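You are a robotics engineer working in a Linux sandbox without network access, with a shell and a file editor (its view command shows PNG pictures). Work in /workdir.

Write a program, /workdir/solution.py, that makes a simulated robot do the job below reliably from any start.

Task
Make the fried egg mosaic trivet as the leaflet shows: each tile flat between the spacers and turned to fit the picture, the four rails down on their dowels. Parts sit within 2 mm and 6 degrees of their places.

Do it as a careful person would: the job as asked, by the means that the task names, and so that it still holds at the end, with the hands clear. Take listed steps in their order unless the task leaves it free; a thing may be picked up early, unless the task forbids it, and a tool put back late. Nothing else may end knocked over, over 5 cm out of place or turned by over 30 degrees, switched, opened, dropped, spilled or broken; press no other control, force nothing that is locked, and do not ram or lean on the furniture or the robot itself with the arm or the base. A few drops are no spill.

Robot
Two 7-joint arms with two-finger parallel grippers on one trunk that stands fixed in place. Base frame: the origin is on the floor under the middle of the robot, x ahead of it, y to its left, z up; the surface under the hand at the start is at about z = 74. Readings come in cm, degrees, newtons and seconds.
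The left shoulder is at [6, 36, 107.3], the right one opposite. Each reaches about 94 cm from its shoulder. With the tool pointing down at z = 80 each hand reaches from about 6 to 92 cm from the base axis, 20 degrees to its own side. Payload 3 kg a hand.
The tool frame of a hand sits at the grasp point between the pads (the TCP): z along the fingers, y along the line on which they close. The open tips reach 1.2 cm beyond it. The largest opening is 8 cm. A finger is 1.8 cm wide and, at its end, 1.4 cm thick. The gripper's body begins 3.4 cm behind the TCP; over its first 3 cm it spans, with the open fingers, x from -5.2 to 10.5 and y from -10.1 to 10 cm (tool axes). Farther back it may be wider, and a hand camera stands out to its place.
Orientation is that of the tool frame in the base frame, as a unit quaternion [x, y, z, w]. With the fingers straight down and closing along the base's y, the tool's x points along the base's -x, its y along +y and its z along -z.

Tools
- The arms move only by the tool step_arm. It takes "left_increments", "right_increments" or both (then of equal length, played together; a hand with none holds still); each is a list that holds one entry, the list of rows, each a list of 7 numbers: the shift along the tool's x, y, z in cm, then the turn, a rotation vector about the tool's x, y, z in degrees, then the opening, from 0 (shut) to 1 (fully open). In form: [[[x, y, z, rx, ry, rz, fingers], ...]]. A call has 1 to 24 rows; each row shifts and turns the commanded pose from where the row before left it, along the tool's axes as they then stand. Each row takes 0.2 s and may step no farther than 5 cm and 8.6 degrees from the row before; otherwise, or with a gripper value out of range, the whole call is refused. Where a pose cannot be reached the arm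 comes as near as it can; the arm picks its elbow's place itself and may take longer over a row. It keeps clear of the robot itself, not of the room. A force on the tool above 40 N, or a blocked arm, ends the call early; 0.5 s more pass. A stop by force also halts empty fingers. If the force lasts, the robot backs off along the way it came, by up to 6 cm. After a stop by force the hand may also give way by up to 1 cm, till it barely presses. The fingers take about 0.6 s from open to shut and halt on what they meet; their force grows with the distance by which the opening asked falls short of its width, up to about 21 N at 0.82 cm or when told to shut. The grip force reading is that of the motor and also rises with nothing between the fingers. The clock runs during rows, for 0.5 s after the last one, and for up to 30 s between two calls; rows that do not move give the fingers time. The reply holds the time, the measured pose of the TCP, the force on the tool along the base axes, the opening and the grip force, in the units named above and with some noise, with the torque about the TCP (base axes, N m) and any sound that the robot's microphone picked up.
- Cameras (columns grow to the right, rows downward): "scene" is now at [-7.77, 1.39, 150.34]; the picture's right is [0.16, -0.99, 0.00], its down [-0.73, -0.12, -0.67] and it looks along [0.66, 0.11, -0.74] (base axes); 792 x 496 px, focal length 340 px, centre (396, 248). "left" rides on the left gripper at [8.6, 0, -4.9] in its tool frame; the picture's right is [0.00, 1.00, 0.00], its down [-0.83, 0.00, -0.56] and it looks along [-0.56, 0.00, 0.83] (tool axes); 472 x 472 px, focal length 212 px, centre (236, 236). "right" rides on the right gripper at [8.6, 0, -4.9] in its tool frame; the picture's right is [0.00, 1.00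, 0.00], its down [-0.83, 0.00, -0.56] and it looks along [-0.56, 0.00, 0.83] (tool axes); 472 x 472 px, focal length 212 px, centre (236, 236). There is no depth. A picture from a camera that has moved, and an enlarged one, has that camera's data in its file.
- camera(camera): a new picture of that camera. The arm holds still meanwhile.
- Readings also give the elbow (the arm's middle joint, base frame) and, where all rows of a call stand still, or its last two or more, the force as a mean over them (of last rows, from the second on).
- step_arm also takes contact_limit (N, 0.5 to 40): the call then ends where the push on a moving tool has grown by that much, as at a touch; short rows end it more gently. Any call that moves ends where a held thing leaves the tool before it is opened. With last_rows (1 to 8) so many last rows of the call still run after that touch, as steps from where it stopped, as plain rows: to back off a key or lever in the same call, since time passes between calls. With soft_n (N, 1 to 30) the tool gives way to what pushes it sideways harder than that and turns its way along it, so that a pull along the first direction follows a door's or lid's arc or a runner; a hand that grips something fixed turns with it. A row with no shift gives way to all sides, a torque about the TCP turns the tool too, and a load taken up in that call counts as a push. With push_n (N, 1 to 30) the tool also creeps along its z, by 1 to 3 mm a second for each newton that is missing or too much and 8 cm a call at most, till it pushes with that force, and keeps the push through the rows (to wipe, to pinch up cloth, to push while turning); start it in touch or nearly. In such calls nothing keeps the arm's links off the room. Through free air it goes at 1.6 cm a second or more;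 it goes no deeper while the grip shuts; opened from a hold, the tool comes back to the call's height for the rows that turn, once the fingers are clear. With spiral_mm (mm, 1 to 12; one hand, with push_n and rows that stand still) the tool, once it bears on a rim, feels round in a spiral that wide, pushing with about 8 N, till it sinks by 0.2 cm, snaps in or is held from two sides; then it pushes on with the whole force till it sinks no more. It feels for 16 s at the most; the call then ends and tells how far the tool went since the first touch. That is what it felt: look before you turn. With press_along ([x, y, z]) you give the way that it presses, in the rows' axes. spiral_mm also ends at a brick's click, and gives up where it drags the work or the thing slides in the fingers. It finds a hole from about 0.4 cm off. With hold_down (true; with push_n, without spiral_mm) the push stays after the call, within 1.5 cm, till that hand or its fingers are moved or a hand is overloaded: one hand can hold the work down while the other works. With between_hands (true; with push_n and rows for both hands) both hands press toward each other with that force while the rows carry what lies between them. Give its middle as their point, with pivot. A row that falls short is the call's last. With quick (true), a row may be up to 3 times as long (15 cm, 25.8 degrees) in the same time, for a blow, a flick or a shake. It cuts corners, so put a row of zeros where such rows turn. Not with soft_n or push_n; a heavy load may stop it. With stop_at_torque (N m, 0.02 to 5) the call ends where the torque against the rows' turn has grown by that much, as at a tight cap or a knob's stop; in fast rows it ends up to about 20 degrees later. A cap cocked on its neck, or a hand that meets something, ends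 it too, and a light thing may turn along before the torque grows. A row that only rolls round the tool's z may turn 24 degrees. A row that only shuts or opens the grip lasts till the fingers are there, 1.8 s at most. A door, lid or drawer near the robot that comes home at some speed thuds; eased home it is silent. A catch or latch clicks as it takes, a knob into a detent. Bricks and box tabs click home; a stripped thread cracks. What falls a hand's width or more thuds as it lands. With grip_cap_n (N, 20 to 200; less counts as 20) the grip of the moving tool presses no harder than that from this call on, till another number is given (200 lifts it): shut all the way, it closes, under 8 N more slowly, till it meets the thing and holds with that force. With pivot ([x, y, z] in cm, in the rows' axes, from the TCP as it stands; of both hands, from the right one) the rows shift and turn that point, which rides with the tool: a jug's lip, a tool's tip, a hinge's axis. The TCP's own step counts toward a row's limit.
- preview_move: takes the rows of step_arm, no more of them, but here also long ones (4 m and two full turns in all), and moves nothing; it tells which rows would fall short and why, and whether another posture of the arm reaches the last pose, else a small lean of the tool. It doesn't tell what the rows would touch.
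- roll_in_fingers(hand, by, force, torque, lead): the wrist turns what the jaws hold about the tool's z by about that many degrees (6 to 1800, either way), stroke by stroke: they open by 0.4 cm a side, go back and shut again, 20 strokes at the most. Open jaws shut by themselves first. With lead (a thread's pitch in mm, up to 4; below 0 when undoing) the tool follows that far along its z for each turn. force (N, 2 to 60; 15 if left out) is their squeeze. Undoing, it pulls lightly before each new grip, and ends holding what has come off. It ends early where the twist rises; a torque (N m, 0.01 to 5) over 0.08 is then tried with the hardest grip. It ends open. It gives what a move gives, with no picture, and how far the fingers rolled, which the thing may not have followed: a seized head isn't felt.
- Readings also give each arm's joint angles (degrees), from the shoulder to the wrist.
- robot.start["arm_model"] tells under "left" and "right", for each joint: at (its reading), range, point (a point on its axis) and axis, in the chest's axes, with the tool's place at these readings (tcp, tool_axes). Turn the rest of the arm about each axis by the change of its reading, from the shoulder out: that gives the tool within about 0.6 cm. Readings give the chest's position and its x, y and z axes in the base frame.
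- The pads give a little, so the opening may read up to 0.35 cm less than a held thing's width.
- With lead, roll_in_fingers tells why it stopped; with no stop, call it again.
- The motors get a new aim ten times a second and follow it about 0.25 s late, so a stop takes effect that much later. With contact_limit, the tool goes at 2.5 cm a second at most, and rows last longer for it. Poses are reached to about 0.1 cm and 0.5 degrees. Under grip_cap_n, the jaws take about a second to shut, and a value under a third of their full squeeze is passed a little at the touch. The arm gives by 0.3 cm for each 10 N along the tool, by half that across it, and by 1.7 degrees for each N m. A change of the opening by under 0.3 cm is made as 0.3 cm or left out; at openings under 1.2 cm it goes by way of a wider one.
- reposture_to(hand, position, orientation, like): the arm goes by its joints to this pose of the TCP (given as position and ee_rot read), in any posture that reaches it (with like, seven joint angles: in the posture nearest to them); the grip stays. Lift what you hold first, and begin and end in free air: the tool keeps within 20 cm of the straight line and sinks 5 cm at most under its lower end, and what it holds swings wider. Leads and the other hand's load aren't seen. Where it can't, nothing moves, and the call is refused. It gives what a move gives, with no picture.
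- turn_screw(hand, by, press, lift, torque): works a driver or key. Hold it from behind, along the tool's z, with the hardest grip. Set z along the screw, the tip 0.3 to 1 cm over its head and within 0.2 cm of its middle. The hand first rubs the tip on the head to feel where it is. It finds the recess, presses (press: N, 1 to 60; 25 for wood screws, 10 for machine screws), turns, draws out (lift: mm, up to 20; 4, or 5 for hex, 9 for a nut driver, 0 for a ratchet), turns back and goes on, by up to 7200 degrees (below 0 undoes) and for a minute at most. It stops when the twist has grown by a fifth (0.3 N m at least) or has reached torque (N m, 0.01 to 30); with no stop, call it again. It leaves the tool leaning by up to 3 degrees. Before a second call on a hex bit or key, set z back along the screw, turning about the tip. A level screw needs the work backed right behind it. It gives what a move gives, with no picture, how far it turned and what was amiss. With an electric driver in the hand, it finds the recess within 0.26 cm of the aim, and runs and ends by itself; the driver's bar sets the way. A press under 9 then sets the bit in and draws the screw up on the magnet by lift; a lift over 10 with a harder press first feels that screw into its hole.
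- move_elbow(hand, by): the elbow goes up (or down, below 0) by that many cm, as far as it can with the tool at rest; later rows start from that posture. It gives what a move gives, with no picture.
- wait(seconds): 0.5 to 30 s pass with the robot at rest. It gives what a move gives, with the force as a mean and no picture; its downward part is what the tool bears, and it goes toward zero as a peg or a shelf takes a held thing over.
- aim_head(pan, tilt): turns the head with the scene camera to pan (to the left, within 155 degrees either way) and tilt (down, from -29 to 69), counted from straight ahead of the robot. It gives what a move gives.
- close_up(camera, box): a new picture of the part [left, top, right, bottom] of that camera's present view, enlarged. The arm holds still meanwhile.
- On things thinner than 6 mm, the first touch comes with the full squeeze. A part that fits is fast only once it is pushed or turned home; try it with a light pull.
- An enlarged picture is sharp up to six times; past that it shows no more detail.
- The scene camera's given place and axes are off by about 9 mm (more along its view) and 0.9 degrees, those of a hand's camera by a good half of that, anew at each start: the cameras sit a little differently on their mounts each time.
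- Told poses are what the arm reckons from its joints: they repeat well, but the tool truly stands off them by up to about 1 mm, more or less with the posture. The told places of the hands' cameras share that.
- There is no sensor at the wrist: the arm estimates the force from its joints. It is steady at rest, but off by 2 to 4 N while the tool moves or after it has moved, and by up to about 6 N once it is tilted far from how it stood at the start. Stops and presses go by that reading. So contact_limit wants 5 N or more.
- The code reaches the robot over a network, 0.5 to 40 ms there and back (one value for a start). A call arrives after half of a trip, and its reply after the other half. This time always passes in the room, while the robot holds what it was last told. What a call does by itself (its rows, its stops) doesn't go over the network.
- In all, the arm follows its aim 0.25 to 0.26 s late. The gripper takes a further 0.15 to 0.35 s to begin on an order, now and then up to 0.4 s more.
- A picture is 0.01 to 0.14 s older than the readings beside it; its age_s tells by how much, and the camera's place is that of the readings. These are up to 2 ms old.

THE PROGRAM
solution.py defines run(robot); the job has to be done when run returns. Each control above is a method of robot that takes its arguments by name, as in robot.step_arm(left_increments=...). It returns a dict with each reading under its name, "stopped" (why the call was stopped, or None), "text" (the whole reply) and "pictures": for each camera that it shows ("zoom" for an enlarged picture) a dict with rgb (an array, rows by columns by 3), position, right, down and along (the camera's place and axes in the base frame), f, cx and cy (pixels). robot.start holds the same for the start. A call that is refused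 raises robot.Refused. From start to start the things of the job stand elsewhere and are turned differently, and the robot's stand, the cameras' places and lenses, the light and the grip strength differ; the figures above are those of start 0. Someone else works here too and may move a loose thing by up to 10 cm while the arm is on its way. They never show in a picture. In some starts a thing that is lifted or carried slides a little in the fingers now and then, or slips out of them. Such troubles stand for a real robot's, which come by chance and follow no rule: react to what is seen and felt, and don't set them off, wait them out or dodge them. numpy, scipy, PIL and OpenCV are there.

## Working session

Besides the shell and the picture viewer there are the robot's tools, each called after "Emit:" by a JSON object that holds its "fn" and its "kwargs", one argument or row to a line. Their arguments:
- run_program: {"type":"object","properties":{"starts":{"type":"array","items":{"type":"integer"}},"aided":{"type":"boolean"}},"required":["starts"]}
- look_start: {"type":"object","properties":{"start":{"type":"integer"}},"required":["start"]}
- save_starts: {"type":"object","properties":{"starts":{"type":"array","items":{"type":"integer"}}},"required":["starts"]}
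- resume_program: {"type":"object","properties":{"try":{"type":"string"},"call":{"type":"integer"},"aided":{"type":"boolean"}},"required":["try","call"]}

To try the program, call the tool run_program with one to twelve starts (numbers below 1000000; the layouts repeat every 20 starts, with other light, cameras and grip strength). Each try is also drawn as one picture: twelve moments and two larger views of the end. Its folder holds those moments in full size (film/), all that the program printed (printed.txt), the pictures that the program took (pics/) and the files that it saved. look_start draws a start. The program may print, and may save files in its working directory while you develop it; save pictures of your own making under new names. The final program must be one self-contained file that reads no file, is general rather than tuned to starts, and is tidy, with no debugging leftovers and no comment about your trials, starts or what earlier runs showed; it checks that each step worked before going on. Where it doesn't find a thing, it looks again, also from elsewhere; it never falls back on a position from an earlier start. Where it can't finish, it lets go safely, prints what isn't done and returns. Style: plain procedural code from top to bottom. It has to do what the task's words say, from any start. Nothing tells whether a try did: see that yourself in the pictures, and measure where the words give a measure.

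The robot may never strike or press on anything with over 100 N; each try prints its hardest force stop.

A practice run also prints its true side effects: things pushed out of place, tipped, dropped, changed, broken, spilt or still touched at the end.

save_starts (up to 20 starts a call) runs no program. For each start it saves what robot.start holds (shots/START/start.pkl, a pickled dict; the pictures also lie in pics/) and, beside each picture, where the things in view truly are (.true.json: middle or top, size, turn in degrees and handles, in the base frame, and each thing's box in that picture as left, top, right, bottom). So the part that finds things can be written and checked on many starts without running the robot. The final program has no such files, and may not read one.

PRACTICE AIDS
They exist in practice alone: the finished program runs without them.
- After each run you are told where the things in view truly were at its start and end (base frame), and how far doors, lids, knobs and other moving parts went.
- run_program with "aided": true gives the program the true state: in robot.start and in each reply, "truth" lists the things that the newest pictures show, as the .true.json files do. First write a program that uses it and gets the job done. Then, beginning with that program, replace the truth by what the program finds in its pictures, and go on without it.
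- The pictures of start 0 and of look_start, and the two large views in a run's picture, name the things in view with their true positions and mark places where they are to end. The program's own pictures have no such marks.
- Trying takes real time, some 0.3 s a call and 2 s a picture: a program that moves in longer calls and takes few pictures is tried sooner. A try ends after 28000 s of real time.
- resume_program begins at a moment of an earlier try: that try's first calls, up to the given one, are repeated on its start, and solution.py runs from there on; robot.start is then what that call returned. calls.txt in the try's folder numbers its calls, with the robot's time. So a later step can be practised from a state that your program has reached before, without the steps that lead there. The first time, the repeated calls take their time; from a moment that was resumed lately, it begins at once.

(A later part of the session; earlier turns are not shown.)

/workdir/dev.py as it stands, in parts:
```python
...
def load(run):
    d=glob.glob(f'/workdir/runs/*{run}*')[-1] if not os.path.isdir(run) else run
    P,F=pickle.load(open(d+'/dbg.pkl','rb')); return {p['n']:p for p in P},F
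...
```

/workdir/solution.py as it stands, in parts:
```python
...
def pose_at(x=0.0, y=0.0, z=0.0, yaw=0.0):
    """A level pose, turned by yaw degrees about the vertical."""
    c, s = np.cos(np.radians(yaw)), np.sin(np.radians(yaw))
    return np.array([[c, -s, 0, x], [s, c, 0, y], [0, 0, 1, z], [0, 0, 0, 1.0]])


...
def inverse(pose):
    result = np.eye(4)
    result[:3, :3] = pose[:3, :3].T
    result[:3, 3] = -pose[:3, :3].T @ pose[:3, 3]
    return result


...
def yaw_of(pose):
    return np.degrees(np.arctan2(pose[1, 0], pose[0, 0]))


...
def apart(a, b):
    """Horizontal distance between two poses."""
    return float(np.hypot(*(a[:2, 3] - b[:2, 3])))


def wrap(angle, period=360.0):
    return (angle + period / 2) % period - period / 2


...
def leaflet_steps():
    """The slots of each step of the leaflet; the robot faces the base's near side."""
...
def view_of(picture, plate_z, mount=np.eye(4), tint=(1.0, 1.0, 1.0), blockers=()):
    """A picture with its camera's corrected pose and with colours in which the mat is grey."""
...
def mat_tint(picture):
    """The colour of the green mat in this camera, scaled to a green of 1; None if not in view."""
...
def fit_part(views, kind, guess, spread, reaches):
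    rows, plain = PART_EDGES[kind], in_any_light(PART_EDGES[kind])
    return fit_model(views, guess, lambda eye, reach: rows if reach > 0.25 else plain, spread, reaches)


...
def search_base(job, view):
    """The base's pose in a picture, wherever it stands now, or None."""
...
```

Emit:
{"fn": "run_program", "kwargs": {
  "starts": [60,64,65,69,70,73,74,75,76,77,78,79]
}}

```text
start 60: the program ran to its end; ended at 628 s after 458 calls; force stops 0; side effects: none; picture: runs/028_start60/film.png
truly, at the start (base frame, cm): trivet base middle [69.3, 2.7, 75.9], turned -91.0 degrees; yolk tile middle [56.9, 26.9, 75.2], turned 82.0 degrees; edge tile middle [71.4, 19.3, 75.2], turned -89.0 degrees; edge tile middle [63.1, -12.7, 75.2], turned -95.0 degrees; corner tile middle [72.3, -14.1, 75.2], turned 156.0 degrees; frame rail middle [54.3, 2.9, 75.4], turned -91.0 degrees; yolk tile middle [63.6, 25.8, 75.2], turned -92.0 degrees; edge tile middle [78.0, -20.4, 75.2], turned -90.0 degrees; edge tile middle [71.1, 25.7, 75.2], turned 1.0 degrees; corner tile middle [70.5, -20.3, 75.2], turned 4.0 degrees; frame rail middle [82.5, 2.6, 75.4], turned -91.0 degrees; yolk tile middle [63.5, 20.2, 75.2], turned -76.0 degrees; edge tile middle [55.3, -18.5, 75.2], turned 39.0 degrees; edge tile middle [55.6, -12.6, 75.2], turned -7.0 degrees; corner tile middle [63.0, -20.2, 75.2], turned -2.0 degrees; frame rail middle [69.0, 36.1, 75.4], turned 133.0 degrees
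truly, at the end (base frame, cm): trivet base middle [69.4, 2.8, 75.9], turned -91.0 degrees; yolk tile middle [71.3, 0.7, 76.4], turned -90.0 degrees; edge tile middle [67.5, 8.8, 76.4], turned -1.0 degrees; edge tile middle [63.4, 4.8, 76.4], turned 90.0 degrees; corner tile middle [63.5, 8.8, 76.4], turned 89.0 degrees; frame rail middle [60.4, 2.1, 76.6], turned -90.0 degrees; yolk tile middle [67.3, 0.8, 76.4], turned 179.0 degrees; edge tile middle [67.3, -3.2, 76.4], turned 180.0 degrees; edge tile middle [71.4, 8.7, 76.4], turned 0.0 degrees; corner tile middle [75.3, -3.3, 76.4], turned -91.0 degrees; frame rail middle [78.4, 3.5, 76.6], turned 90.0 degrees; yolk tile middle [71.4, 4.7, 76.4], turned -1.0 degrees; edge tile middle [71.3, -3.3, 76.4], turned 179.0 degrees; edge tile middle [63.3, 0.9, 76.4], turned 89.0 degrees; corner tile middle [63.3, -3.2, 76.4], turned 179.0 degrees; frame rail middle [68.6, 11.8, 76.6], turned -1.0 degrees
The trivet is finished.

start 64: the program ran to its end; ended at 669 s after 497 calls; force stops 0; side effects: none; picture: runs/028_start64/film.png
truly, at the start (base frame, cm): trivet base middle [72.4, 13.0, 75.9], turned -93.0 degrees; yolk tile middle [60.0, 36.6, 75.2], turned -93.0 degrees; edge tile middle [74.6, 28.4, 75.2], turned 174.0 degrees; edge tile middle [65.6, -2.2, 75.2], turned -97.0 degrees; corner tile middle [73.1, -2.6, 75.2], turned 1.0 degrees; frame rail middle [57.4, 13.7, 75.4], turned -93.0 degrees; yolk tile middle [67.5, 36.3, 75.2], turned -94.0 degrees; edge tile middle [80.3, -10.4, 75.2], turned -92.0 degrees; edge tile middle [75.0, 35.9, 75.2], turned -2.0 degrees; corner tile middle [72.8, -10.0, 75.2], turned 2.0 degrees; frame rail middle [85.6, 12.4, 75.4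], turned -93.0 degrees; yolk tile middle [67.1, 28.8, 75.2], turned 83.0 degrees; edge tile middle [57.8, -9.3, 75.2], turned 175.0 degrees; edge tile middle [59.2, -1.1, 75.2], turned 25.0 degrees; corner tile middle [65.3, -9.7, 75.2], turned -4.0 degrees; frame rail middle [71.9, 44.6, 75.4], turned -3.0 degrees
truly, at the end (base frame, cm): trivet base middle [72.5, 13.0, 75.9], turned -93.0 degrees; yolk tile middle [70.4, 11.2, 76.4], turned 177.0 degrees; edge tile middle [78.6, 14.8, 76.4], turned -92.0 degrees; edge tile middle [70.8, 19.1, 76.4], turned -3.0 degrees; corner tile middle [66.7, 19.3, 76.4], turned 88.0 degrees; frame rail middle [63.4, 12.6, 76.6], turned -92.0 degrees; yolk tile middle [70.6, 15.1, 76.4], turned 87.0 degrees; edge tile middle [70.2, 7.1, 76.4], turned 177.0 degrees; edge tile middle [74.7, 18.9, 76.4], turned -3.0 degrees; corner tile middle [78.8, 18.8, 76.4], turned -3.0 degrees; frame rail middle [81.5, 13.4, 76.6], turned -92.0 degrees; yolk tile middle [74.5, 14.9, 76.4], turned -3.0 degrees; edge tile middle [74.2, 6.9, 76.4], turned 177.0 degrees; edge tile middle [66.4, 11.3, 76.4], turned 87.0 degrees; corner tile middle [66.2, 7.3, 76.4], turned 177.0 degrees; frame rail middle [72.9, 4.0, 76.6], turned -3.0 degrees
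The trivet is finished.

start 65: the program ran to its end; ended at 647 s after 486 calls; force stops 0; side effects: none; picture: runs/028_start65/film.png
truly, at the start (base frame, cm): trivet base middle [51.8, 13.8, 75.9], turned -92.0 degrees; yolk tile middle [38.4, 35.7, 75.2], turned 4.0 degrees; edge tile middle [53.9, 29.2, 75.2], turned 175.0 degrees; edge tile middle [45.2, -1.5, 75.2], turned -96.0 degrees; corner tile middle [52.7, -1.7, 75.2], turned 2.0 degrees; frame rail middle [36.8, 14.4, 75.4], turned -92.0 degrees; yolk tile middle [46.7, 37.0, 75.2], turned -93.0 degrees; edge tile middle [59.9, -9.5, 75.2], turned -91.0 degrees; edge tile middle [55.4, 34.8, 75.2], turned -76.0 degrees; corner tile middle [52.4, -9.2, 75.2], turned 3.0 degrees; frame rail middle [65.0, 13.3, 75.4], turned -92.0 degrees; yolk tile middle [46.4, 28.3, 75.2], turned -172.0 degrees; edge tile middle [37.4, -8.7, 75.2], turned 175.0 degrees; edge tile middle [37.7, -1.2, 75.2], turned -8.0 degrees; corner tile middle [44.9, -8.9, 75.2], turned -3.0 degrees; frame rail middle [51.0, 45.4, 75.4], turned -2.0 degrees
truly, at the end (base frame, cm): trivet base middle [51.8, 13.8, 75.9], turned -92.0 degrees; yolk tile middle [53.7, 11.7, 76.4], turned -92.0 degrees; edge tile middle [57.9, 15.6, 76.4], turned -92.0 degrees; edge tile middle [54.1, 19.7, 76.4], turned -3.0 degrees; corner tile middle [58.0, 19.6, 76.4], turned -2.0 degrees; frame rail middle [42.8, 13.4, 76.6], turned -92.0 degrees; yolk tile middle [53.9, 15.7, 76.4], turned -2.0 degrees; edge tile middle [45.9, 16.0, 76.4], turned 87.0 degrees; edge tile middle [49.6, 7.9, 76.4], turned 178.0 degrees; corner tile middle [46.0, 20.0, 76.4], turned 88.0 degrees; frame rail middle [51.4,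 22.8, 76.6], turned 178.0 degrees; yolk tile middle [50.0, 15.9, 76.4], turned 87.0 degrees; edge tile middle [53.6, 7.7, 76.4], turned 178.0 degrees; edge tile middle [45.7, 12.0, 76.4], turned 88.0 degrees; corner tile middle [45.6, 8.1, 76.4], turned 178.0 degrees; frame rail middle [60.9, 14.3, 76.6], turned -92.0 degrees
The trivet is finished.

start 69: the program ran to its end; ended at 645 s after 490 calls; force stops 0; side effects: none; picture: runs/028_start69/film.png
truly, at the start (base frame, cm): trivet base middle [67.3, 4.6, 75.9], turned -92.0 degrees; yolk tile middle [54.9, 30.0, 75.2], turned 125.0 degrees; edge tile middle [69.3, 20.1, 75.2], turned 176.0 degrees; edge tile middle [61.7, -10.0, 75.2], turned 173.0 degrees; corner tile middle [68.4, -10.9, 75.2], turned 2.0 degrees; frame rail middle [52.3, 5.0, 75.4], turned -92.0 degrees; yolk tile middle [62.0, 27.8, 75.2], turned -92.0 degrees; edge tile middle [75.7, -17.2, 75.2], turned 114.0 degrees; edge tile middle [69.5, 27.6, 75.2], turned 0.0 degrees; corner tile middle [68.2, -18.4, 75.2], turned 3.0 degrees; frame rail middle [80.5, 4.2, 75.4], turned -92.0 degrees; yolk tile middle [61.8, 20.3, 75.2], turned 84.0 degrees; edge tile middle [52.5, -16.5, 75.2], turned -124.0 degrees; edge tile middle [54.0, -8.8, 75.2], turned -79.0 degrees; corner tile middle [60.7, -18.2, 75.2], turned -3.0 degrees; frame rail middle [66.2, 36.2, 75.4], turned -2.0 degrees
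truly, at the end (base frame, cm): trivet base middle [67.3, 4.6, 75.9], turned -92.0 degrees; yolk tile middle [69.2, 2.5, 76.4], turned -91.0 degrees; edge tile middle [73.4, 6.5, 76.4], turned -91.0 degrees; edge tile middle [61.3, 2.8, 76.4], turned 88.0 degrees; corner tile middle [61.5, 10.8, 76.4], turned 89.0 degrees; frame rail middle [58.3, 4.0, 76.6], turned -92.0 degrees; yolk tile middle [65.2, 2.7, 76.4], turned 178.0 degrees; edge tile middle [65.1, -1.3, 76.4], turned 178.0 degrees; edge tile middle [73.3, 2.5, 76.4], turned -92.0 degrees; corner tile middle [73.5, 10.4, 76.4], turned -1.0 degrees; frame rail middle [76.4, 5.2, 76.6], turned 88.0 degrees; yolk tile middle [69.4, 6.6, 76.4], turned -2.0 degrees; edge tile middle [61.3, 6.8, 76.4], turned 88.0 degrees; edge tile middle [69.1, -1.5, 76.4], turned 178.0 degrees; corner tile middle [61.1, -1.2, 76.4], turned 179.0 degrees; frame rail middle [66.7, 13.6, 76.6], turned -1.0 degrees
The trivet is finished.

start 70: the program ran to its end; ended at 606 s after 449 calls; force stops 0; side effects: none; picture: runs/028_start70/film.png
truly, at the start (base frame, cm): trivet base middle [56.8, 3.1, 75.9], turned -90.0 degrees; yolk tile middle [43.4, 26.2, 75.2], turned -91.0 degrees; edge tile middle [58.4, 18.6, 75.2], turned 177.0 degrees; edge tile middle [50.7, -12.3, 75.2], turned -94.0 degrees; corner tile middle [58.2, -12.4, 75.2], turned 3.0 degrees; frame rail middle [41.8, 3.2, 75.4], turned -90.0 degrees; yolk tile middle [50.9, 26.2, 75.2], turned -91.0 degrees; edge tile middle [65.6, -19.9, 75.2], turned -89.0 degrees; edge tile middle [56.6, 27.6, 75.2], turned 8.0 degrees; corner tile middle [58.1, -19.9, 75.2], turned 5.0 degrees; frame rail middle [70.0, 3.0, 75.4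], turned -90.0 degrees; yolk tile middle [52.8, 17.3, 75.2], turned 113.0 degrees; edge tile middle [43.1, -19.8, 75.2], turned 177.0 degrees; edge tile middle [44.7, -11.0, 75.2], turned 72.0 degrees; corner tile middle [50.4, -18.4, 75.2], turned 110.0 degrees; frame rail middle [55.0, 34.6, 75.4], turned 0.0 degrees
truly, at the end (base frame, cm): trivet base middle [56.8, 3.1, 75.9], turned -90.0 degrees; yolk tile middle [54.8, 1.1, 76.4], turned -180.0 degrees; edge tile middle [62.8, 5.0, 76.4], turned -90.0 degrees; edge tile middle [58.7, -3.0, 76.4], turned 179.0 degrees; corner tile middle [62.8, 9.1, 76.4], turned 0.0 degrees; frame rail middle [57.6, -5.9, 76.6], turned 0.0 degrees; yolk tile middle [58.8, 5.1, 76.4], turned 0.0 degrees; edge tile middle [50.8, 5.1, 76.4], turned 90.0 degrees; edge tile middle [54.8, -2.9, 76.4], turned 180.0 degrees; corner tile middle [62.7, -2.9, 76.4], turned -90.0 degrees; frame rail middle [56.0, 12.1, 76.6], turned 179.0 degrees; yolk tile middle [58.8, 1.1, 76.4], turned -91.0 degrees; edge tile middle [58.8, 9.1, 76.4], turned 0.0 degrees; edge tile middle [50.8, 1.1, 76.4], turned 89.0 degrees; corner tile middle [50.8, 9.1, 76.4], turned 90.0 degrees; frame rail middle [47.8, 2.4, 76.6], turned -90.0 degrees
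The trivet is finished.

start 73: the program ran to its end; ended at 635 s after 463 calls; force stops 0; side effects: none; picture: runs/028_start73/film.png
truly, at the start (base frame, cm): trivet base middle [68.8, -0.6, 75.9], turned -87.0 degrees; yolk tile middle [54.2, 21.8, 75.2], turned -88.0 degrees; edge tile middle [69.6, 15.0, 75.2], turned 180.0 degrees; edge tile middle [62.3, -16.2, 75.2], turned -160.0 degrees; corner tile middle [71.0, -16.0, 75.2], turned 6.0 degrees; frame rail middle [53.8, -1.2, 75.4], turned -87.0 degrees; yolk tile middle [61.7, 22.1, 75.2], turned -88.0 degrees; edge tile middle [78.8, -23.1, 75.2], turned -86.0 degrees; edge tile middle [69.2, 22.5, 75.2], turned 4.0 degrees; corner tile middle [71.3, -23.5, 75.2], turned 8.0 degrees; frame rail middle [82.0, 0.0, 75.4], turned -87.0 degrees; yolk tile middle [62.8, 16.2, 75.2], turned -27.0 degrees; edge tile middle [58.3, -25.2, 75.2], turned -148.0 degrees; edge tile middle [56.0, -16.7, 75.2], turned -3.0 degrees; corner tile middle [63.8, -23.8, 75.2], turned 1.0 degrees; frame rail middle [65.3, 30.8, 75.4], turned 3.0 degrees
truly, at the end (base frame, cm): trivet base middle [68.4, -0.4, 75.9], turned -87.0 degrees; yolk tile middle [70.5, -2.3, 76.4], turned -86.0 degrees; edge tile middle [70.0, 5.7, 76.4], turned 3.0 degrees; edge tile middle [62.5, -2.7, 76.4], turned 94.0 degrees; corner tile middle [62.0, 5.3, 76.4], turned 94.0 degrees; frame rail middle [59.5, -1.7, 76.6], turned -86.0 degrees; yolk tile middle [66.5, -2.5, 76.4], turned -177.0 degrees; edge tile middle [62.2, 1.2, 76.4], turned 94.0 degrees; edge tile middle [74.3, 1.9, 76.4], turned -87.0 degrees; corner tile middle [74.7, -6.0, 76.4], turned -87.0 degrees; frame rail middle [77.3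, 1.0, 76.6], turned 93.0 degrees; yolk tile middle [70.3, 1.7, 76.4], turned 3.0 degrees; edge tile middle [66.7, -6.5, 76.4], turned -177.0 degrees; edge tile middle [74.5, -2.1, 76.4], turned -87.0 degrees; corner tile middle [62.8, -6.7, 76.4], turned -176.0 degrees; frame rail middle [67.0, 8.5, 76.6], turned 3.0 degrees
The trivet is finished.

start 74: the program ran to its end; ended at 597 s after 478 calls; force stops 0; side effects: none; picture: runs/028_start74/film.png
truly, at the start (base frame, cm): trivet base middle [66.8, 4.7, 75.9], turned -90.0 degrees; yolk tile middle [53.4, 27.8, 75.2], turned -91.0 degrees; edge tile middle [68.3, 20.2, 75.2], turned 177.0 degrees; edge tile middle [60.7, -10.7, 75.2], turned -94.0 degrees; corner tile middle [68.2, -10.8, 75.2], turned 3.0 degrees; frame rail middle [51.8, 4.8, 75.4], turned -90.0 degrees; yolk tile middle [59.3, 26.0, 75.2], turned 81.0 degrees; edge tile middle [75.6, -18.3, 75.2], turned -89.0 degrees; edge tile middle [68.4, 27.7, 75.2], turned 1.0 degrees; corner tile middle [66.7, -17.6, 75.2], turned 84.0 degrees; frame rail middle [80.0, 4.7, 75.4], turned -90.0 degrees; yolk tile middle [60.8, 20.3, 75.2], turned 85.0 degrees; edge tile middle [53.1, -18.2, 75.2], turned 177.0 degrees; edge tile middle [53.2, -10.7, 75.2], turned -6.0 degrees; corner tile middle [60.6, -18.2, 75.2], turned -2.0 degrees; frame rail middle [64.9, 36.3, 75.4], turned 0.0 degrees
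truly, at the end (base frame, cm): trivet base middle [66.8, 4.7, 75.9], turned -90.0 degrees; yolk tile middle [68.8, 2.7, 76.4], turned -91.0 degrees; edge tile middle [72.8, 6.7, 76.4], turned -90.0 degrees; edge tile middle [60.8, 2.8, 76.4], turned 90.0 degrees; corner tile middle [60.9, 10.8, 76.4], turned 90.0 degrees; frame rail middle [57.8, 4.0, 76.6], turned -90.0 degrees; yolk tile middle [64.8, 6.7, 76.4], turned 90.0 degrees; edge tile middle [64.7, -1.2, 76.4], turned 180.0 degrees; edge tile middle [72.8, 2.8, 76.4], turned -90.0 degrees; corner tile middle [72.8, -1.3, 76.4], turned -91.0 degrees; frame rail middle [75.8, 5.5, 76.6], turned -90.0 degrees; yolk tile middle [68.8, 6.7, 76.4], turned 0.0 degrees; edge tile middle [68.8, -1.2, 76.4], turned 179.0 degrees; edge tile middle [60.8, 6.8, 76.4], turned 90.0 degrees; corner tile middle [72.8, 10.7, 76.4], turned 0.0 degrees; frame rail middle [66.1, 13.8, 76.6], turned 0.0 degrees
The trivet is finished.

start 75: the program ran to its end; ended at 566 s after 443 calls; force stops 0; side effects: none; picture: runs/028_start75/film.png
truly, at the start (base frame, cm): trivet base middle [56.4, 8.5, 75.9], turned -91.0 degrees; yolk tile middle [43.2, 31.6, 75.2], turned -91.0 degrees; edge tile middle [58.1, 23.9, 75.2], turned 176.0 degrees; edge tile middle [50.3, -7.9, 75.2], turned -15.0 degrees; corner tile middle [57.7, -7.1, 75.2], turned 3.0 degrees; frame rail middle [41.4, 8.7, 75.4], turned -91.0 degrees; yolk tile middle [51.9, 29.9, 75.2], turned 150.0 degrees; edge tile middle [65.1, -14.7, 75.2], turned -90.0 degrees; edge tile middle [59.7, 29.5, 75.2], turned -16.0 degrees; corner tile middle [57.6, -14.6, 75.2], turned 4.0 degrees; frame rail middle [69.6, 8.3, 75.4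], turned -91.0 degrees; yolk tile middle [50.6, 24.0, 75.2], turned 85.0 degrees; edge tile middle [42.6, -14.4, 75.2], turned 177.0 degrees; edge tile middle [42.7, -6.9, 75.2], turned -7.0 degrees; corner tile middle [50.1, -14.5, 75.2], turned -2.0 degrees; frame rail middle [54.8, 40.0, 75.4], turned -1.0 degrees
truly, at the end (base frame, cm): trivet base middle [56.4, 8.5, 75.9], turned -91.0 degrees; yolk tile middle [58.4, 6.4, 76.4], turned -91.0 degrees; edge tile middle [62.5, 10.4, 76.4], turned -90.0 degrees; edge tile middle [58.5, 14.4, 76.4], turned 0.0 degrees; corner tile middle [50.5, 14.5, 76.4], turned 89.0 degrees; frame rail middle [57.1, -0.6, 76.6], turned -1.0 degrees; yolk tile middle [58.5, 10.5, 76.4], turned -1.0 degrees; edge tile middle [54.4, 2.5, 76.4], turned 179.0 degrees; edge tile middle [50.5, 10.5, 76.4], turned 89.0 degrees; corner tile middle [62.5, 14.4, 76.4], turned -1.0 degrees; frame rail middle [65.5, 9.1, 76.6], turned 89.0 degrees; yolk tile middle [54.4, 10.5, 76.4], turned 89.0 degrees; edge tile middle [58.4, 2.5, 76.4], turned 179.0 degrees; edge tile middle [50.4, 6.5, 76.4], turned 90.0 degrees; corner tile middle [62.4, 2.4, 76.4], turned -90.0 degrees; frame rail middle [47.4, 7.8, 76.6], turned -91.0 degrees
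The trivet is finished.

start 76: the program ran to its end; ended at 596 s after 459 calls; force stops 0; side effects: none; picture: runs/028_start76/film.png
truly, at the start (base frame, cm): trivet base middle [56.7, -2.2, 75.9], turned -91.0 degrees; yolk tile middle [43.6, 21.1, 75.2], turned -91.0 degrees; edge tile middle [58.5, 13.3, 75.2], turned 176.0 degrees; edge tile middle [50.4, -17.5, 75.2], turned -95.0 degrees; corner tile middle [57.9, -17.7, 75.2], turned 3.0 degrees; frame rail middle [41.7, -1.9, 75.4], turned -91.0 degrees; yolk tile middle [51.1, 20.9, 75.2], turned -92.0 degrees; edge tile middle [65.2, -25.3, 75.2], turned -90.0 degrees; edge tile middle [59.4, 22.1, 75.2], turned -64.0 degrees; corner tile middle [57.7, -25.2, 75.2], turned 4.0 degrees; frame rail middle [71.5, -2.0, 75.4], turned -80.0 degrees; yolk tile middle [51.0, 13.4, 75.2], turned 85.0 degrees; edge tile middle [44.4, -23.5, 75.2], turned 122.0 degrees; edge tile middle [42.9, -17.4, 75.2], turned -7.0 degrees; corner tile middle [50.2, -25.0, 75.2], turned -2.0 degrees; frame rail middle [55.3, 29.4, 75.4], turned -1.0 degrees
truly, at the end (base frame, cm): trivet base middle [56.8, -2.3, 75.9], turned -91.0 degrees; yolk tile middle [58.7, -4.4, 76.4], turned -91.0 degrees; edge tile middle [62.9, -0.5, 76.4], turned -91.0 degrees; edge tile middle [50.8, -4.2, 76.4], turned 88.0 degrees; corner tile middle [63.0, 3.5, 76.4], turned -1.0 degrees; frame rail middle [47.8, -2.9, 76.6], turned -91.0 degrees; yolk tile middle [54.8, -4.3, 76.4], turned 179.0 degrees; edge tile middle [54.7, -8.3, 76.4], turned 179.0 degrees; edge tile middle [58.7, -8.4, 76.4], turned 178.0 degrees; corner tile middle [62.7, -8.5, 76.4], turned -91.0 degrees; frame rail middle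 [56.1, 6.7, 76.6], turned 179.0 degrees; yolk tile middle [58.8, -0.4, 76.4], turned -1.0 degrees; edge tile middle [58.9, 3.6, 76.4], turned -1.0 degrees; edge tile middle [50.8, -0.2, 76.4], turned 89.0 degrees; corner tile middle [50.9, 3.7, 76.4], turned 89.0 degrees; frame rail middle [57.4, -11.4, 76.6], turned 179.0 degrees
The trivet is finished.

start 77: the program ran to its end; ended at 590 s after 444 calls; force stops 0; side effects: none; picture: runs/028_start77/film.png
truly, at the start (base frame, cm): trivet base middle [62.5, 13.8, 75.9], turned -93.0 degrees; yolk tile middle [50.3, 39.4, 75.2], turned 146.0 degrees; edge tile middle [64.7, 29.2, 75.2], turned 175.0 degrees; edge tile middle [55.8, -1.4, 75.2], turned -96.0 degrees; corner tile middle [61.9, -1.0, 75.2], turned -158.0 degrees; frame rail middle [47.5, 14.5, 75.4], turned -93.0 degrees; yolk tile middle [57.5, 37.1, 75.2], turned -93.0 degrees; edge tile middle [70.5, -9.5, 75.2], turned -91.0 degrees; edge tile middle [63.2, 36.7, 75.2], turned 112.0 degrees; corner tile middle [63.0, -9.2, 75.2], turned 2.0 degrees; frame rail middle [75.7, 13.2, 75.4], turned -93.0 degrees; yolk tile middle [57.2, 29.6, 75.2], turned 83.0 degrees; edge tile middle [49.2, -9.8, 75.2], turned -25.0 degrees; edge tile middle [48.3, -1.1, 75.2], turned -8.0 degrees; corner tile middle [56.7, -10.1, 75.2], turned -6.0 degrees; frame rail middle [61.9, 45.4, 75.4], turned -3.0 degrees
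truly, at the end (base frame, cm): trivet base middle [62.5, 13.8, 75.9], turned -93.0 degrees; yolk tile middle [64.4, 11.7, 76.4], turned -93.0 degrees; edge tile middle [68.6, 15.5, 76.4], turned -92.0 degrees; edge tile middle [64.8, 19.7, 76.4], turned -3.0 degrees; corner tile middle [56.3, 8.1, 76.4], turned 178.0 degrees; frame rail middle [53.5, 13.4, 76.6], turned -92.0 degrees; yolk tile middle [60.5, 12.0, 76.4], turned 178.0 degrees; edge tile middle [60.3, 7.9, 76.4], turned 178.0 degrees; edge tile middle [64.3, 7.8, 76.4], turned 177.0 degrees; corner tile middle [56.8, 20.1, 76.4], turned 88.0 degrees; frame rail middle [62.2, 22.9, 76.6], turned 177.0 degrees; yolk tile middle [64.6, 15.7, 76.4], turned -2.0 degrees; edge tile middle [56.6, 16.1, 76.4], turned 88.0 degrees; edge tile middle [56.4, 12.1, 76.4], turned 88.0 degrees; corner tile middle [68.8, 19.5, 76.4], turned -2.0 degrees; frame rail middle [71.6, 14.2, 76.6], turned -93.0 degrees
The trivet is finished.

start 78: the program ran to its end; ended at 569 s after 433 calls; force stops 0; side effects: none; picture: runs/028_start78/film.png
truly, at the start (base frame, cm): trivet base middle [62.4, -3.5, 75.9], turned -89.0 degrees; yolk tile middle [48.4, 19.1, 75.2], turned -89.0 degrees; edge tile middle [63.5, 12.0, 75.2], turned 178.0 degrees; edge tile middle [56.7, -19.2, 75.2], turned -93.0 degrees; corner tile middle [64.2, -19.0, 75.2], turned 5.0 degrees; frame rail middle [47.4, -3.9, 75.4], turned -89.0 degrees; yolk tile middle [55.9, 19.3, 75.2], turned -90.0 degrees; edge tile middle [71.9, -26.3, 75.2], turned -88.0 degrees; edge tile middle [63.4, 19.5, 75.2], turned 3.0 degrees; corner tile middle [64.4, -26.5, 75.2], turned 6.0 degrees; frame rail middle [75.6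, -3.3, 75.4], turned -89.0 degrees; yolk tile middle [56.0, 11.8, 75.2], turned 87.0 degrees; edge tile middle [49.4, -26.8, 75.2], turned 179.0 degrees; edge tile middle [49.1, -17.7, 75.2], turned -84.0 degrees; corner tile middle [58.2, -25.7, 75.2], turned -2.0 degrees; frame rail middle [59.7, 27.9, 75.4], turned 1.0 degrees
truly, at the end (base frame, cm): trivet base middle [62.4, -3.6, 75.9], turned -88.0 degrees; yolk tile middle [64.5, -5.6, 76.4], turned -88.0 degrees; edge tile middle [60.5, -9.7, 76.4], turned -178.0 degrees; edge tile middle [60.2, 2.3, 76.4], turned 2.0 degrees; corner tile middle [56.5, -9.8, 76.4], turned -178.0 degrees; frame rail middle [53.4, -4.7, 76.6], turned -88.0 degrees; yolk tile middle [60.5, -5.6, 76.4], turned -178.0 degrees; edge tile middle [64.2, 2.4, 76.4], turned 2.0 degrees; edge tile middle [64.6, -9.5, 76.4], turned -178.0 degrees; corner tile middle [68.6, -9.5, 76.4], turned -89.0 degrees; frame rail middle [71.4, -2.5, 76.6], turned -88.0 degrees; yolk tile middle [64.3, -1.6, 76.4], turned 2.0 degrees; edge tile middle [68.4, -1.5, 76.4], turned -88.0 degrees; edge tile middle [56.5, -5.8, 76.4], turned 91.0 degrees; corner tile middle [68.2, 2.5, 76.4], turned 2.0 degrees; frame rail middle [61.3, 5.3, 76.6], turned 2.0 degrees
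The trivet is finished.

start 79: the program ran to its end; ended at 573 s after 445 calls; force stops 0; side effects: none; picture: runs/028_start79/film.png
truly, at the start (base frame, cm): trivet base middle [57.7, 12.8, 75.9], turned -87.0 degrees; yolk tile middle [43.0, 35.0, 75.2], turned -87.0 degrees; edge tile middle [58.4, 28.4, 75.2], turned -180.0 degrees; edge tile middle [52.5, -3.0, 75.2], turned -91.0 degrees; corner tile middle [60.0, -2.6, 75.2], turned 7.0 degrees; frame rail middle [42.7, 12.0, 75.4], turned -87.0 degrees; yolk tile middle [50.5, 35.4, 75.2], turned -88.0 degrees; edge tile middle [67.1, -8.8, 75.2], turned -45.0 degrees; edge tile middle [58.0, 35.8, 75.2], turned 4.0 degrees; corner tile middle [60.4, -10.1, 75.2], turned 8.0 degrees; frame rail middle [70.9, 13.5, 75.4], turned -87.0 degrees; yolk tile middle [50.9, 28.0, 75.2], turned 89.0 degrees; edge tile middle [46.9, -11.1, 75.2], turned 107.0 degrees; edge tile middle [45.0, -3.4, 75.2], turned -3.0 degrees; corner tile middle [52.9, -10.5, 75.2], turned 2.0 degrees; frame rail middle [54.0, 44.1, 75.4], turned 3.0 degrees
truly, at the end (base frame, cm): trivet base middle [57.7, 12.8, 75.9], turned -87.0 degrees; yolk tile middle [59.8, 10.9, 76.4], turned -87.0 degrees; edge tile middle [63.6, 15.1, 76.4], turned -87.0 degrees; edge tile middle [59.4, 18.9, 76.4], turned 3.0 degrees; corner tile middle [51.4, 18.5, 76.4], turned 92.0 degrees; frame rail middle [48.8, 11.5, 76.6], turned -87.0 degrees; yolk tile middle [55.8, 10.7, 76.4], turned -177.0 degrees; edge tile middle [56.0, 6.7, 76.4], turned -177.0 degrees; edge tile middle [51.6, 14.4, 76.4], turned 93.0 degrees; corner tile middle [63.4, 19.1, 76.4], turned 3.0 degrees; frame rail middle [56.5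, 21.8, 76.6], turned -177.0 degrees; yolk tile middle [59.6, 14.9, 76.4], turned 3.0 degrees; edge tile middle [60.0, 6.9, 76.4], turned -177.0 degrees; edge tile middle [51.8, 10.5, 76.4], turned 93.0 degrees; corner tile middle [64.0, 7.1, 76.4], turned -87.0 degrees; frame rail middle [66.7, 14.1, 76.6], turned -87.0 degrees
The trivet is finished.
```

```bash
cd /workdir && for d in runs/028_start*; do cmp -s $d/solution.py solution.py && s=same || s=DIFF; echo "$d $s $(cat $d/printed.txt | tr '\n' ' ') pics=$(ls $d/pics/*.png | wc -l)"; done; ls runs/028_start60 runs/028_start60/film; ls runs/028_start60/pics | tail -8; python -c "
from PIL import Image;import glob
for f in sorted(glob.glob('runs/028_start60/film/*.png'))[-4:]+['runs/028_start60/film.png']: print(f,Image.open(f).size)"
```

```text
runs/028_start60 same The trivet is finished.  pics=113
runs/028_start64 same The trivet is finished.  pics=115
runs/028_start65 same The trivet is finished.  pics=122
runs/028_start69 same The trivet is finished.  pics=121
runs/028_start70 same The trivet is finished.  pics=113
runs/028_start73 same The trivet is finished.  pics=117
runs/028_start74 same The trivet is finished.  pics=124
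runs/028_start75 same The trivet is finished.  pics=112
runs/028_start76 same The trivet is finished.  pics=119
runs/028_start77 same The trivet is finished.  pics=116
runs/028_start78 same The trivet is finished.  pics=111
runs/028_start79 same The trivet is finished.  pics=116
runs/028_start60:
calls.txt
film
film.png
pics
printed.txt
solution.py

runs/028_start60/film:
00_0s.png
01_25s.png
02_50s.png
03_87s.png
04_115s.png
05_149s.png
06_192s.png
07_241s.png
08_301s.png
09_423s.png
10_524s.png
11_628s.png
481_left.json
481_left.png
488_left.json
488_left.png
495_left.json
495_left.png
503_left.json
503_left.png
runs/028_start60/film/08_301s.png (640, 400)
runs/028_start60/film/09_423s.png (640, 400)
runs/028_start60/film/10_524s.png (640, 400)
runs/028_start60/film/11_628s.png (640, 400)
runs/028_start60/film.png (1280, 1000)
```

```bash
cd /workdir && cat > tmp/end028.py <<'E'
import numpy as np
T={
60:"69.4 2.8 -91|y 71.3 .7 -90|e 67.5 8.8 -1|e 63.4 4.8 90|c 63.5 8.8 89|r 60.4 2.1 -90|y 67.3 .8 179|e 67.3 -3.2 180|e 71.4 8.7 0|c 75.3 -3.3 -91|r 78.4 3.5 90|y 71.4 4.7 -1|e 71.3 -3.3 179|e 63.3 .9 89|c 63.3 -3.2 179|r 68.6 11.8 -1",
64:"72.5 13 -93|y 70.4 11.2 177|e 78.6 14.8 -92|e 70.8 19.1 -3|c 66.7 19.3 88|r 63.4 12.6 -92|y 70.6 15.1 87|e 70.2 7.1 177|e 74.7 18.9 -3|c 78.8 18.8 -3|r 81.5 13.4 -92|y 74.5 14.9 -3|e 74.2 6.9 177|e 66.4 11.3 87|c 66.2 7.3 177|r 72.9 4 -3",
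65:"51.8 13.8 -92|y 53.7 11.7 -92|e 57.9 15.6 -92|e 54.1 19.7 -3|c 58 19.6 -2|r 42.8 13.4 -92|y 53.9 15.7 -2|e 45.9 16 87|e 49.6 7.9 178|c 46 20 88|r 51.4 22.8 178|y 50 15.9 87|e 53.6 7.7 178|e 45.7 12 88|c 45.6 8.1 178|r 60.9 14.3 -92",
69:"67.3 4.6 -92|y 69.2 2.5 -91|e 73.4 6.5 -91|e 61.3 2.8 88|c 61.5 10.8 89|r 58.3 4 -92|y 65.2 2.7 178|e 65.1 -1.3 178|e 73.3 2.5 -92|c 73.5 10.4 -1|r 76.4 5.2 88|y 69.4 6.6 -2|e 61.3 6.8 88|e 69.1 -1.5 178|c 61.1 -1.2 179|r 66.7 13.6 -1",
70:"56.8 3.1 -90|y 54.8 1.1 -180|e 62.8 5 -90|e 58.7 -3 179|c 62.8 9.1 0|r 57.6 -5.9 0|y 58.8 5.1 0|e 50.8 5.1 90|e 54.8 -2.9 180|c 62.7 -2.9 -90|r 56 12.1 179|y 58.8 1.1 -91|e 58.8 9.1 0|e 50.8 1.1 89|c 50.8 9.1 90|r 47.8 2.4 -90",
73:"68.4 -.4 -87|y 70.5 -2.3 -86|e 70 5.7 3|e 62.5 -2.7 94|c 62 5.3 94|r 59.5 -1.7 -86|y 66.5 -2.5 -177|e 62.2 1.2 94|e 74.3 1.9 -87|c 74.7 -6 -87|r 77.3 1 93|y 70.3 1.7 3|e 66.7 -6.5 -177|e 74.5 -2.1 -87|c 62.8 -6.7 -176|r 67 8.5 3",
74:"66.8 4.7 -90|y 68.8 2.7 -91|e 72.8 6.7 -90|e 60.8 2.8 90|c 60.9 10.8 90|r 57.8 4 -90|y 64.8 6.7 90|e 64.7 -1.2 180|e 72.8 2.8 -90|c 72.8 -1.3 -91|r 75.8 5.5 -90|y 68.8 6.7 0|e 68.8 -1.2 179|e 60.8 6.8 90|c 72.8 10.7 0|r 66.1 13.8 0",
75:"56.4 8.5 -91|y 58.4 6.4 -91|e 62.5 10.4 -90|e 58.5 14.4 0|c 50.5 14.5 89|r 57.1 -.6 -1|y 58.5 10.5 -1|e 54.4 2.5 179|e 50.5 10.5 89|c 62.5 14.4 -1|r 65.5 9.1 89|y 54.4 10.5 89|e 58.4 2.5 179|e 50.4 6.5 90|c 62.4 2.4 -90|r 47.4 7.8 -91",
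76:"56.8 -2.3 -91|y 58.7 -4.4 -91|e 62.9 -.5 -91|e 50.8 -4.2 88|c 63 3.5 -1|r 47.8 -2.9 -91|y 54.8 -4.3 179|e 54.7 -8.3 179|e 58.7 -8.4 178|c 62.7 -8.5 -91|r 56.1 6.7 179|y 58.8 -.4 -1|e 58.9 3.6 -1|e 50.8 -.2 89|c 50.9 3.7 89|r 57.4 -11.4 179",
77:"62.5 13.8 -93|y 64.4 11.7 -93|e 68.6 15.5 -92|e 64.8 19.7 -3|c 56.3 8.1 178|r 53.5 13.4 -92|y 60.5 12 178|e 60.3 7.9 178|e 64.3 7.8 177|c 56.8 20.1 88|r 62.2 22.9 177|y 64.6 15.7 -2|e 56.6 16.1 88|e 56.4 12.1 88|c 68.8 19.5 -2|r 71.6 14.2 -93",
78:"62.4 -3.6 -88|y 64.5 -5.6 -88|e 60.5 -9.7 -178|e 60.2 2.3 2|c 56.5 -9.8 -178|r 53.4 -4.7 -88|y 60.5 -5.6 -178|e 64.2 2.4 2|e 64.6 -9.5 -178|c 68.6 -9.5 -89|r 71.4 -2.5 -88|y 64.3 -1.6 2|e 68.4 -1.5 -88|e 56.5 -5.8 91|c 68.2 2.5 2|r 61.3 5.3 2",
79:"57.7 12.8 -87|y 59.8 10.9 -87|e 63.6 15.1 -87|e 59.4 18.9 3|c 51.4 18.5 92|r 48.8 11.5 -87|y 55.8 10.7 -177|e 56 6.7 -177|e 51.6 14.4 93|c 63.4 19.1 3|r 56.5 21.8 -177|y 59.6 14.9 3|e 60 6.9 -177|e 51.8 10.5 93|c 64 7.1 -87|r 66.7 14.1 -87"}
import solution as S
slots=[s for st in S.leaflet_steps() for s in st]
for n,t in T.items():
    p=t.split('|'); bx,by,ba=map(float,p[0].split()); B=S.pose_at(bx,by,0,ba+90)
    d=[];a=[];used=set()
    for q in p[1:]:
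        k,x,y,w=q.split(); P=S.pose_at(float(x),float(y),0,float(w))
        s=min((s for s in slots if s['kind'][0]==k),key=lambda s:S.apart(B@s['local'],P)); used.add(s['name'])
        G=B@s['local']; d.append(S.apart(G,P)); a.append(abs(S.wrap(S.yaw_of(G)-S.yaw_of(P),180 if k=='r' else 360)))
    print(n,len(used),'slots  worst %.1f mm  %.0f deg'%(10*max(d),max(a)))
E
PYTHONDONTWRITEBYTECODE=1 PYTHONPATH=. python tmp/end028.py
```

```text
Traceback (most recent call last):
  File "/workdir/tmp/end028.py", line 15, in <module>
    import solution as S
  File "/workdir/solution.py", line 9, in <module>
    import cv2
ModuleNotFoundError: No module named 'cv2'
```

View /workdir/runs/028_start64/film.png

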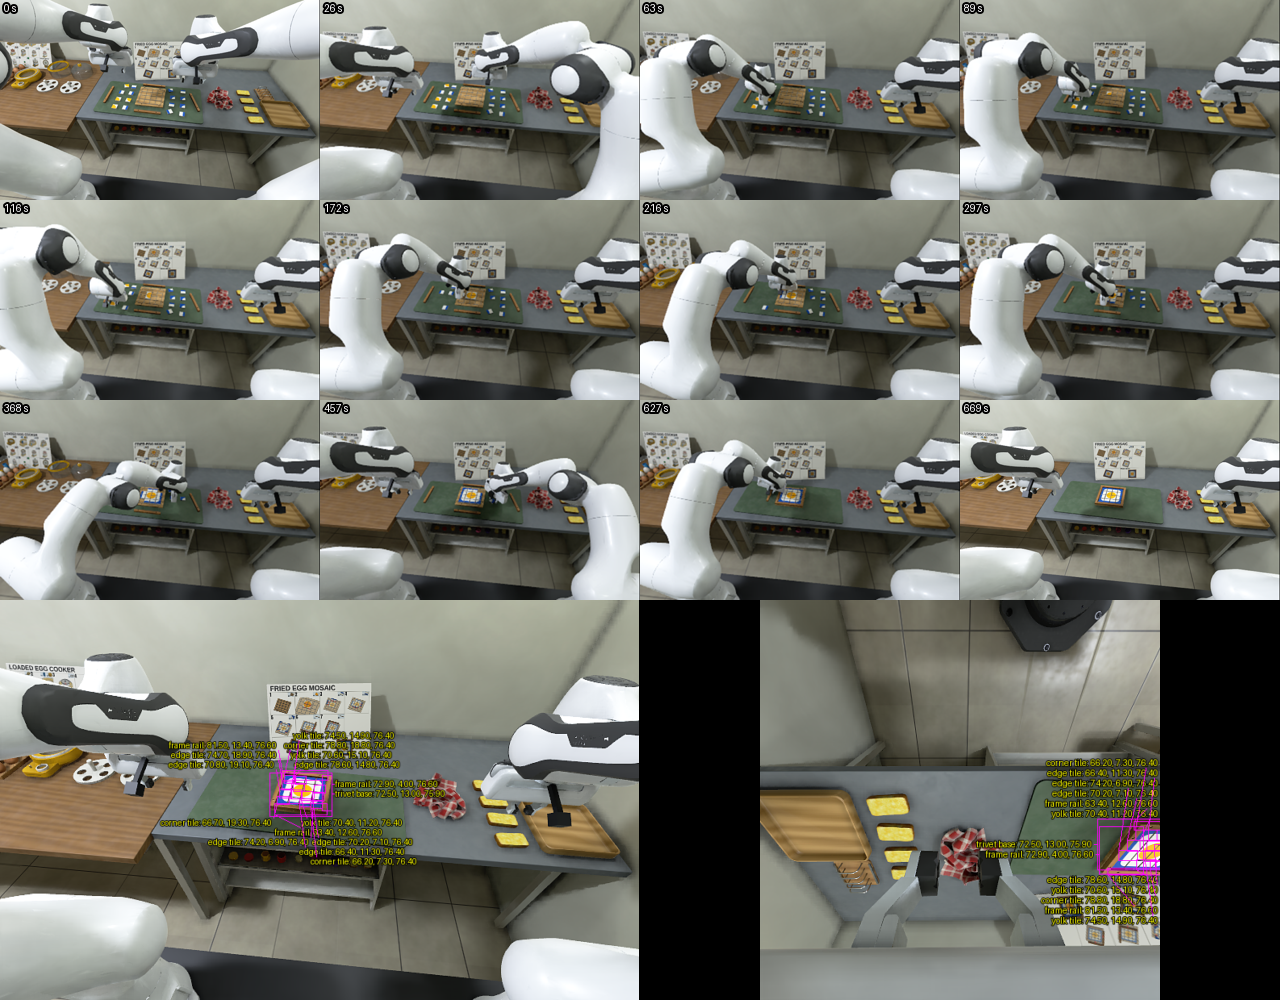

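```bash
cd /workdir && PYTHONDONTWRITEBYTECODE=1 PYTHONPATH=$PYTHONPATH:. python tmp/end028.py
```

```text
60 15 slots  worst 1.6 mm  1 deg
64 15 slots  worst 1.2 mm  1 deg
65 15 slots  worst 1.3 mm  1 deg
69 15 slots  worst 1.4 mm  1 deg
70 15 slots  worst 1.4 mm  1 deg
73 15 slots  worst 1.4 mm  1 deg
74 15 slots  worst 1.4 mm  1 deg
75 15 slots  worst 1.2 mm  1 deg
76 15 slots  worst 1.3 mm  1 deg
77 15 slots  worst 1.5 mm  1 deg
78 15 slots  worst 1.3 mm  1 deg
79 15 slots  worst 0.9 mm  1 deg
```

```bash
cd /workdir && cat runs/028_start60/pics/503_left.json | head -c 600; echo; cat > tmp/ends.py <<'E'
import glob,json,numpy as np,cv2
from PIL import Image,ImageDraw
B={60:(69.4,2.8,-91),64:(72.5,13,-93),65:(51.8,13.8,-92),69:(67.3,4.6,-92),70:(56.8,3.1,-90),73:(68.4,-.4,-87),74:(66.8,4.7,-90),75:(56.4,8.5,-91),76:(56.8,-2.3,-91),77:(62.5,13.8,-93),78:(62.4,-3.6,-88),79:(57.7,12.8,-87)}
out=Image.new('RGB',(4*380,3*380))
for i,n in enumerate(B):
    f=sorted(glob.glob(f'runs/028_start{n}/pics/*.png'))[-1]
    im=Image.open(f).convert('RGB').resize((380,380),Image.LANCZOS); ImageDraw.Draw(im).text((4,4),f'{n} '+f.split('/')[-1],fill='yellow')
    out.paste(im,(i%4*380,i//4*380))
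out.save('tmp/ends028.png')
E
python tmp/ends.py
```

```text
{"position": [61.59, 6.88, 94.77], "right": [0.4563, 0.8898, 0.0007], "down": [0.7341, -0.3769, 0.5648], "along": [0.5028, -0.2572, -0.8253], "f": 212.5, "cx": 236.0, "cy": 236.0, "age_s": 0.023}
```

View /workdir/tmp/ends028.png

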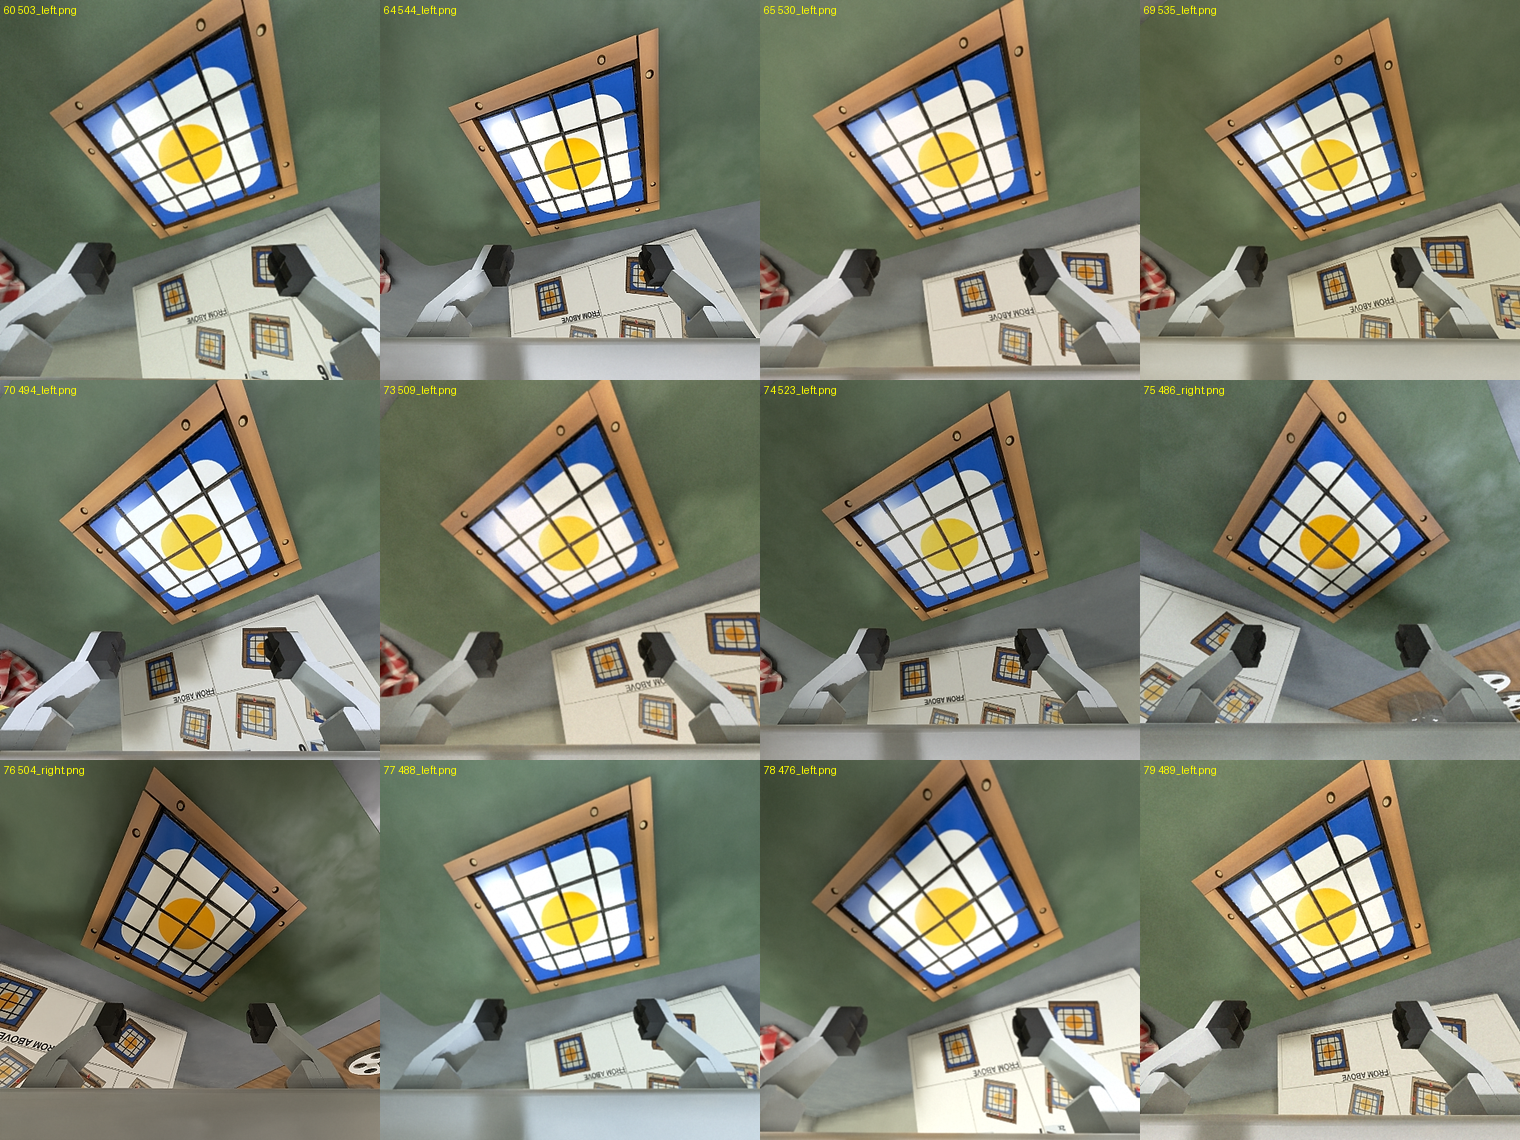

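```bash
cd /workdir && cat > tmp/meas.py <<'E'
import glob,json,numpy as np
from PIL import Image
import solution as S
B={60:(69.4,2.8,-91),64:(72.5,13,-93),65:(51.8,13.8,-92),69:(67.3,4.6,-92),70:(56.8,3.1,-90),73:(68.4,-.4,-87),74:(66.8,4.7,-90),75:(56.4,8.5,-91),76:(56.8,-2.3,-91),77:(62.5,13.8,-93),78:(62.4,-3.6,-88),79:(57.7,12.8,-87)}
def pic(f):
    p=json.load(open(f[:-4]+'.json')); p['rgb']=np.array(Image.open(f).convert('RGB')); return p
for n,(x,y,a) in B.items():
    fs=sorted(glob.glob(f'runs/028_start{n}/pics/*.png')); p=pic(fs[-1])
    t=S.mat_tint(p); v=S.view_of(p,75.5,tint=t)
    steps=S.leaflet_steps(); slots=[s for st in steps for s in st]
    for s in slots: s['filled']=True
    base=S.search_base({'steps':steps,'base':S.pose_at(x,y,0,a+90)},v)
    if base is None: print(n,'base not fitted'); continue
    R=[]
    for s in slots:
        seat=base@s['local']; pose,sh=S.fit_part([v],s['kind'],seat,(.3,.3,.03,.5,.5,5),(.3,.2,.12,.1)); o=S.inverse(seat)@pose
        R.append((10*S.apart(o,np.eye(4)),abs(S.yaw_of(o)),sh))
    R=np.array(R); print(n,'20 parts: worst %.1f mm, %.1f deg, least edge share %.2f'%(R[:,0].max(),R[:,1].max(),R[:,2].min()))
E
PYTHONDONTWRITEBYTECODE=1 PYTHONPATH=$PYTHONPATH:. python tmp/meas.py
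```

```text
60 20 parts: worst 0.7 mm, 1.1 deg, least edge share 0.86
64 20 parts: worst 0.6 mm, 0.6 deg, least edge share 0.79
65 20 parts: worst 0.8 mm, 0.7 deg, least edge share 0.83
69 20 parts: worst 0.8 mm, 0.7 deg, least edge share 0.76
70 20 parts: worst 0.6 mm, 0.6 deg, least edge share 0.86
73 20 parts: worst 1.1 mm, 0.8 deg, least edge share 0.81
74 20 parts: worst 0.7 mm, 0.7 deg, least edge share 0.77
75 20 parts: worst 1.1 mm, 0.9 deg, least edge share 0.85
76 20 parts: worst 0.6 mm, 0.7 deg, least edge share 0.87
77 20 parts: worst 0.8 mm, 0.6 deg, least edge share 0.53
78 20 parts: worst 0.8 mm, 0.7 deg, least edge share 0.83
79 20 parts: worst 0.7 mm, 0.6 deg, least edge share 0.84
```

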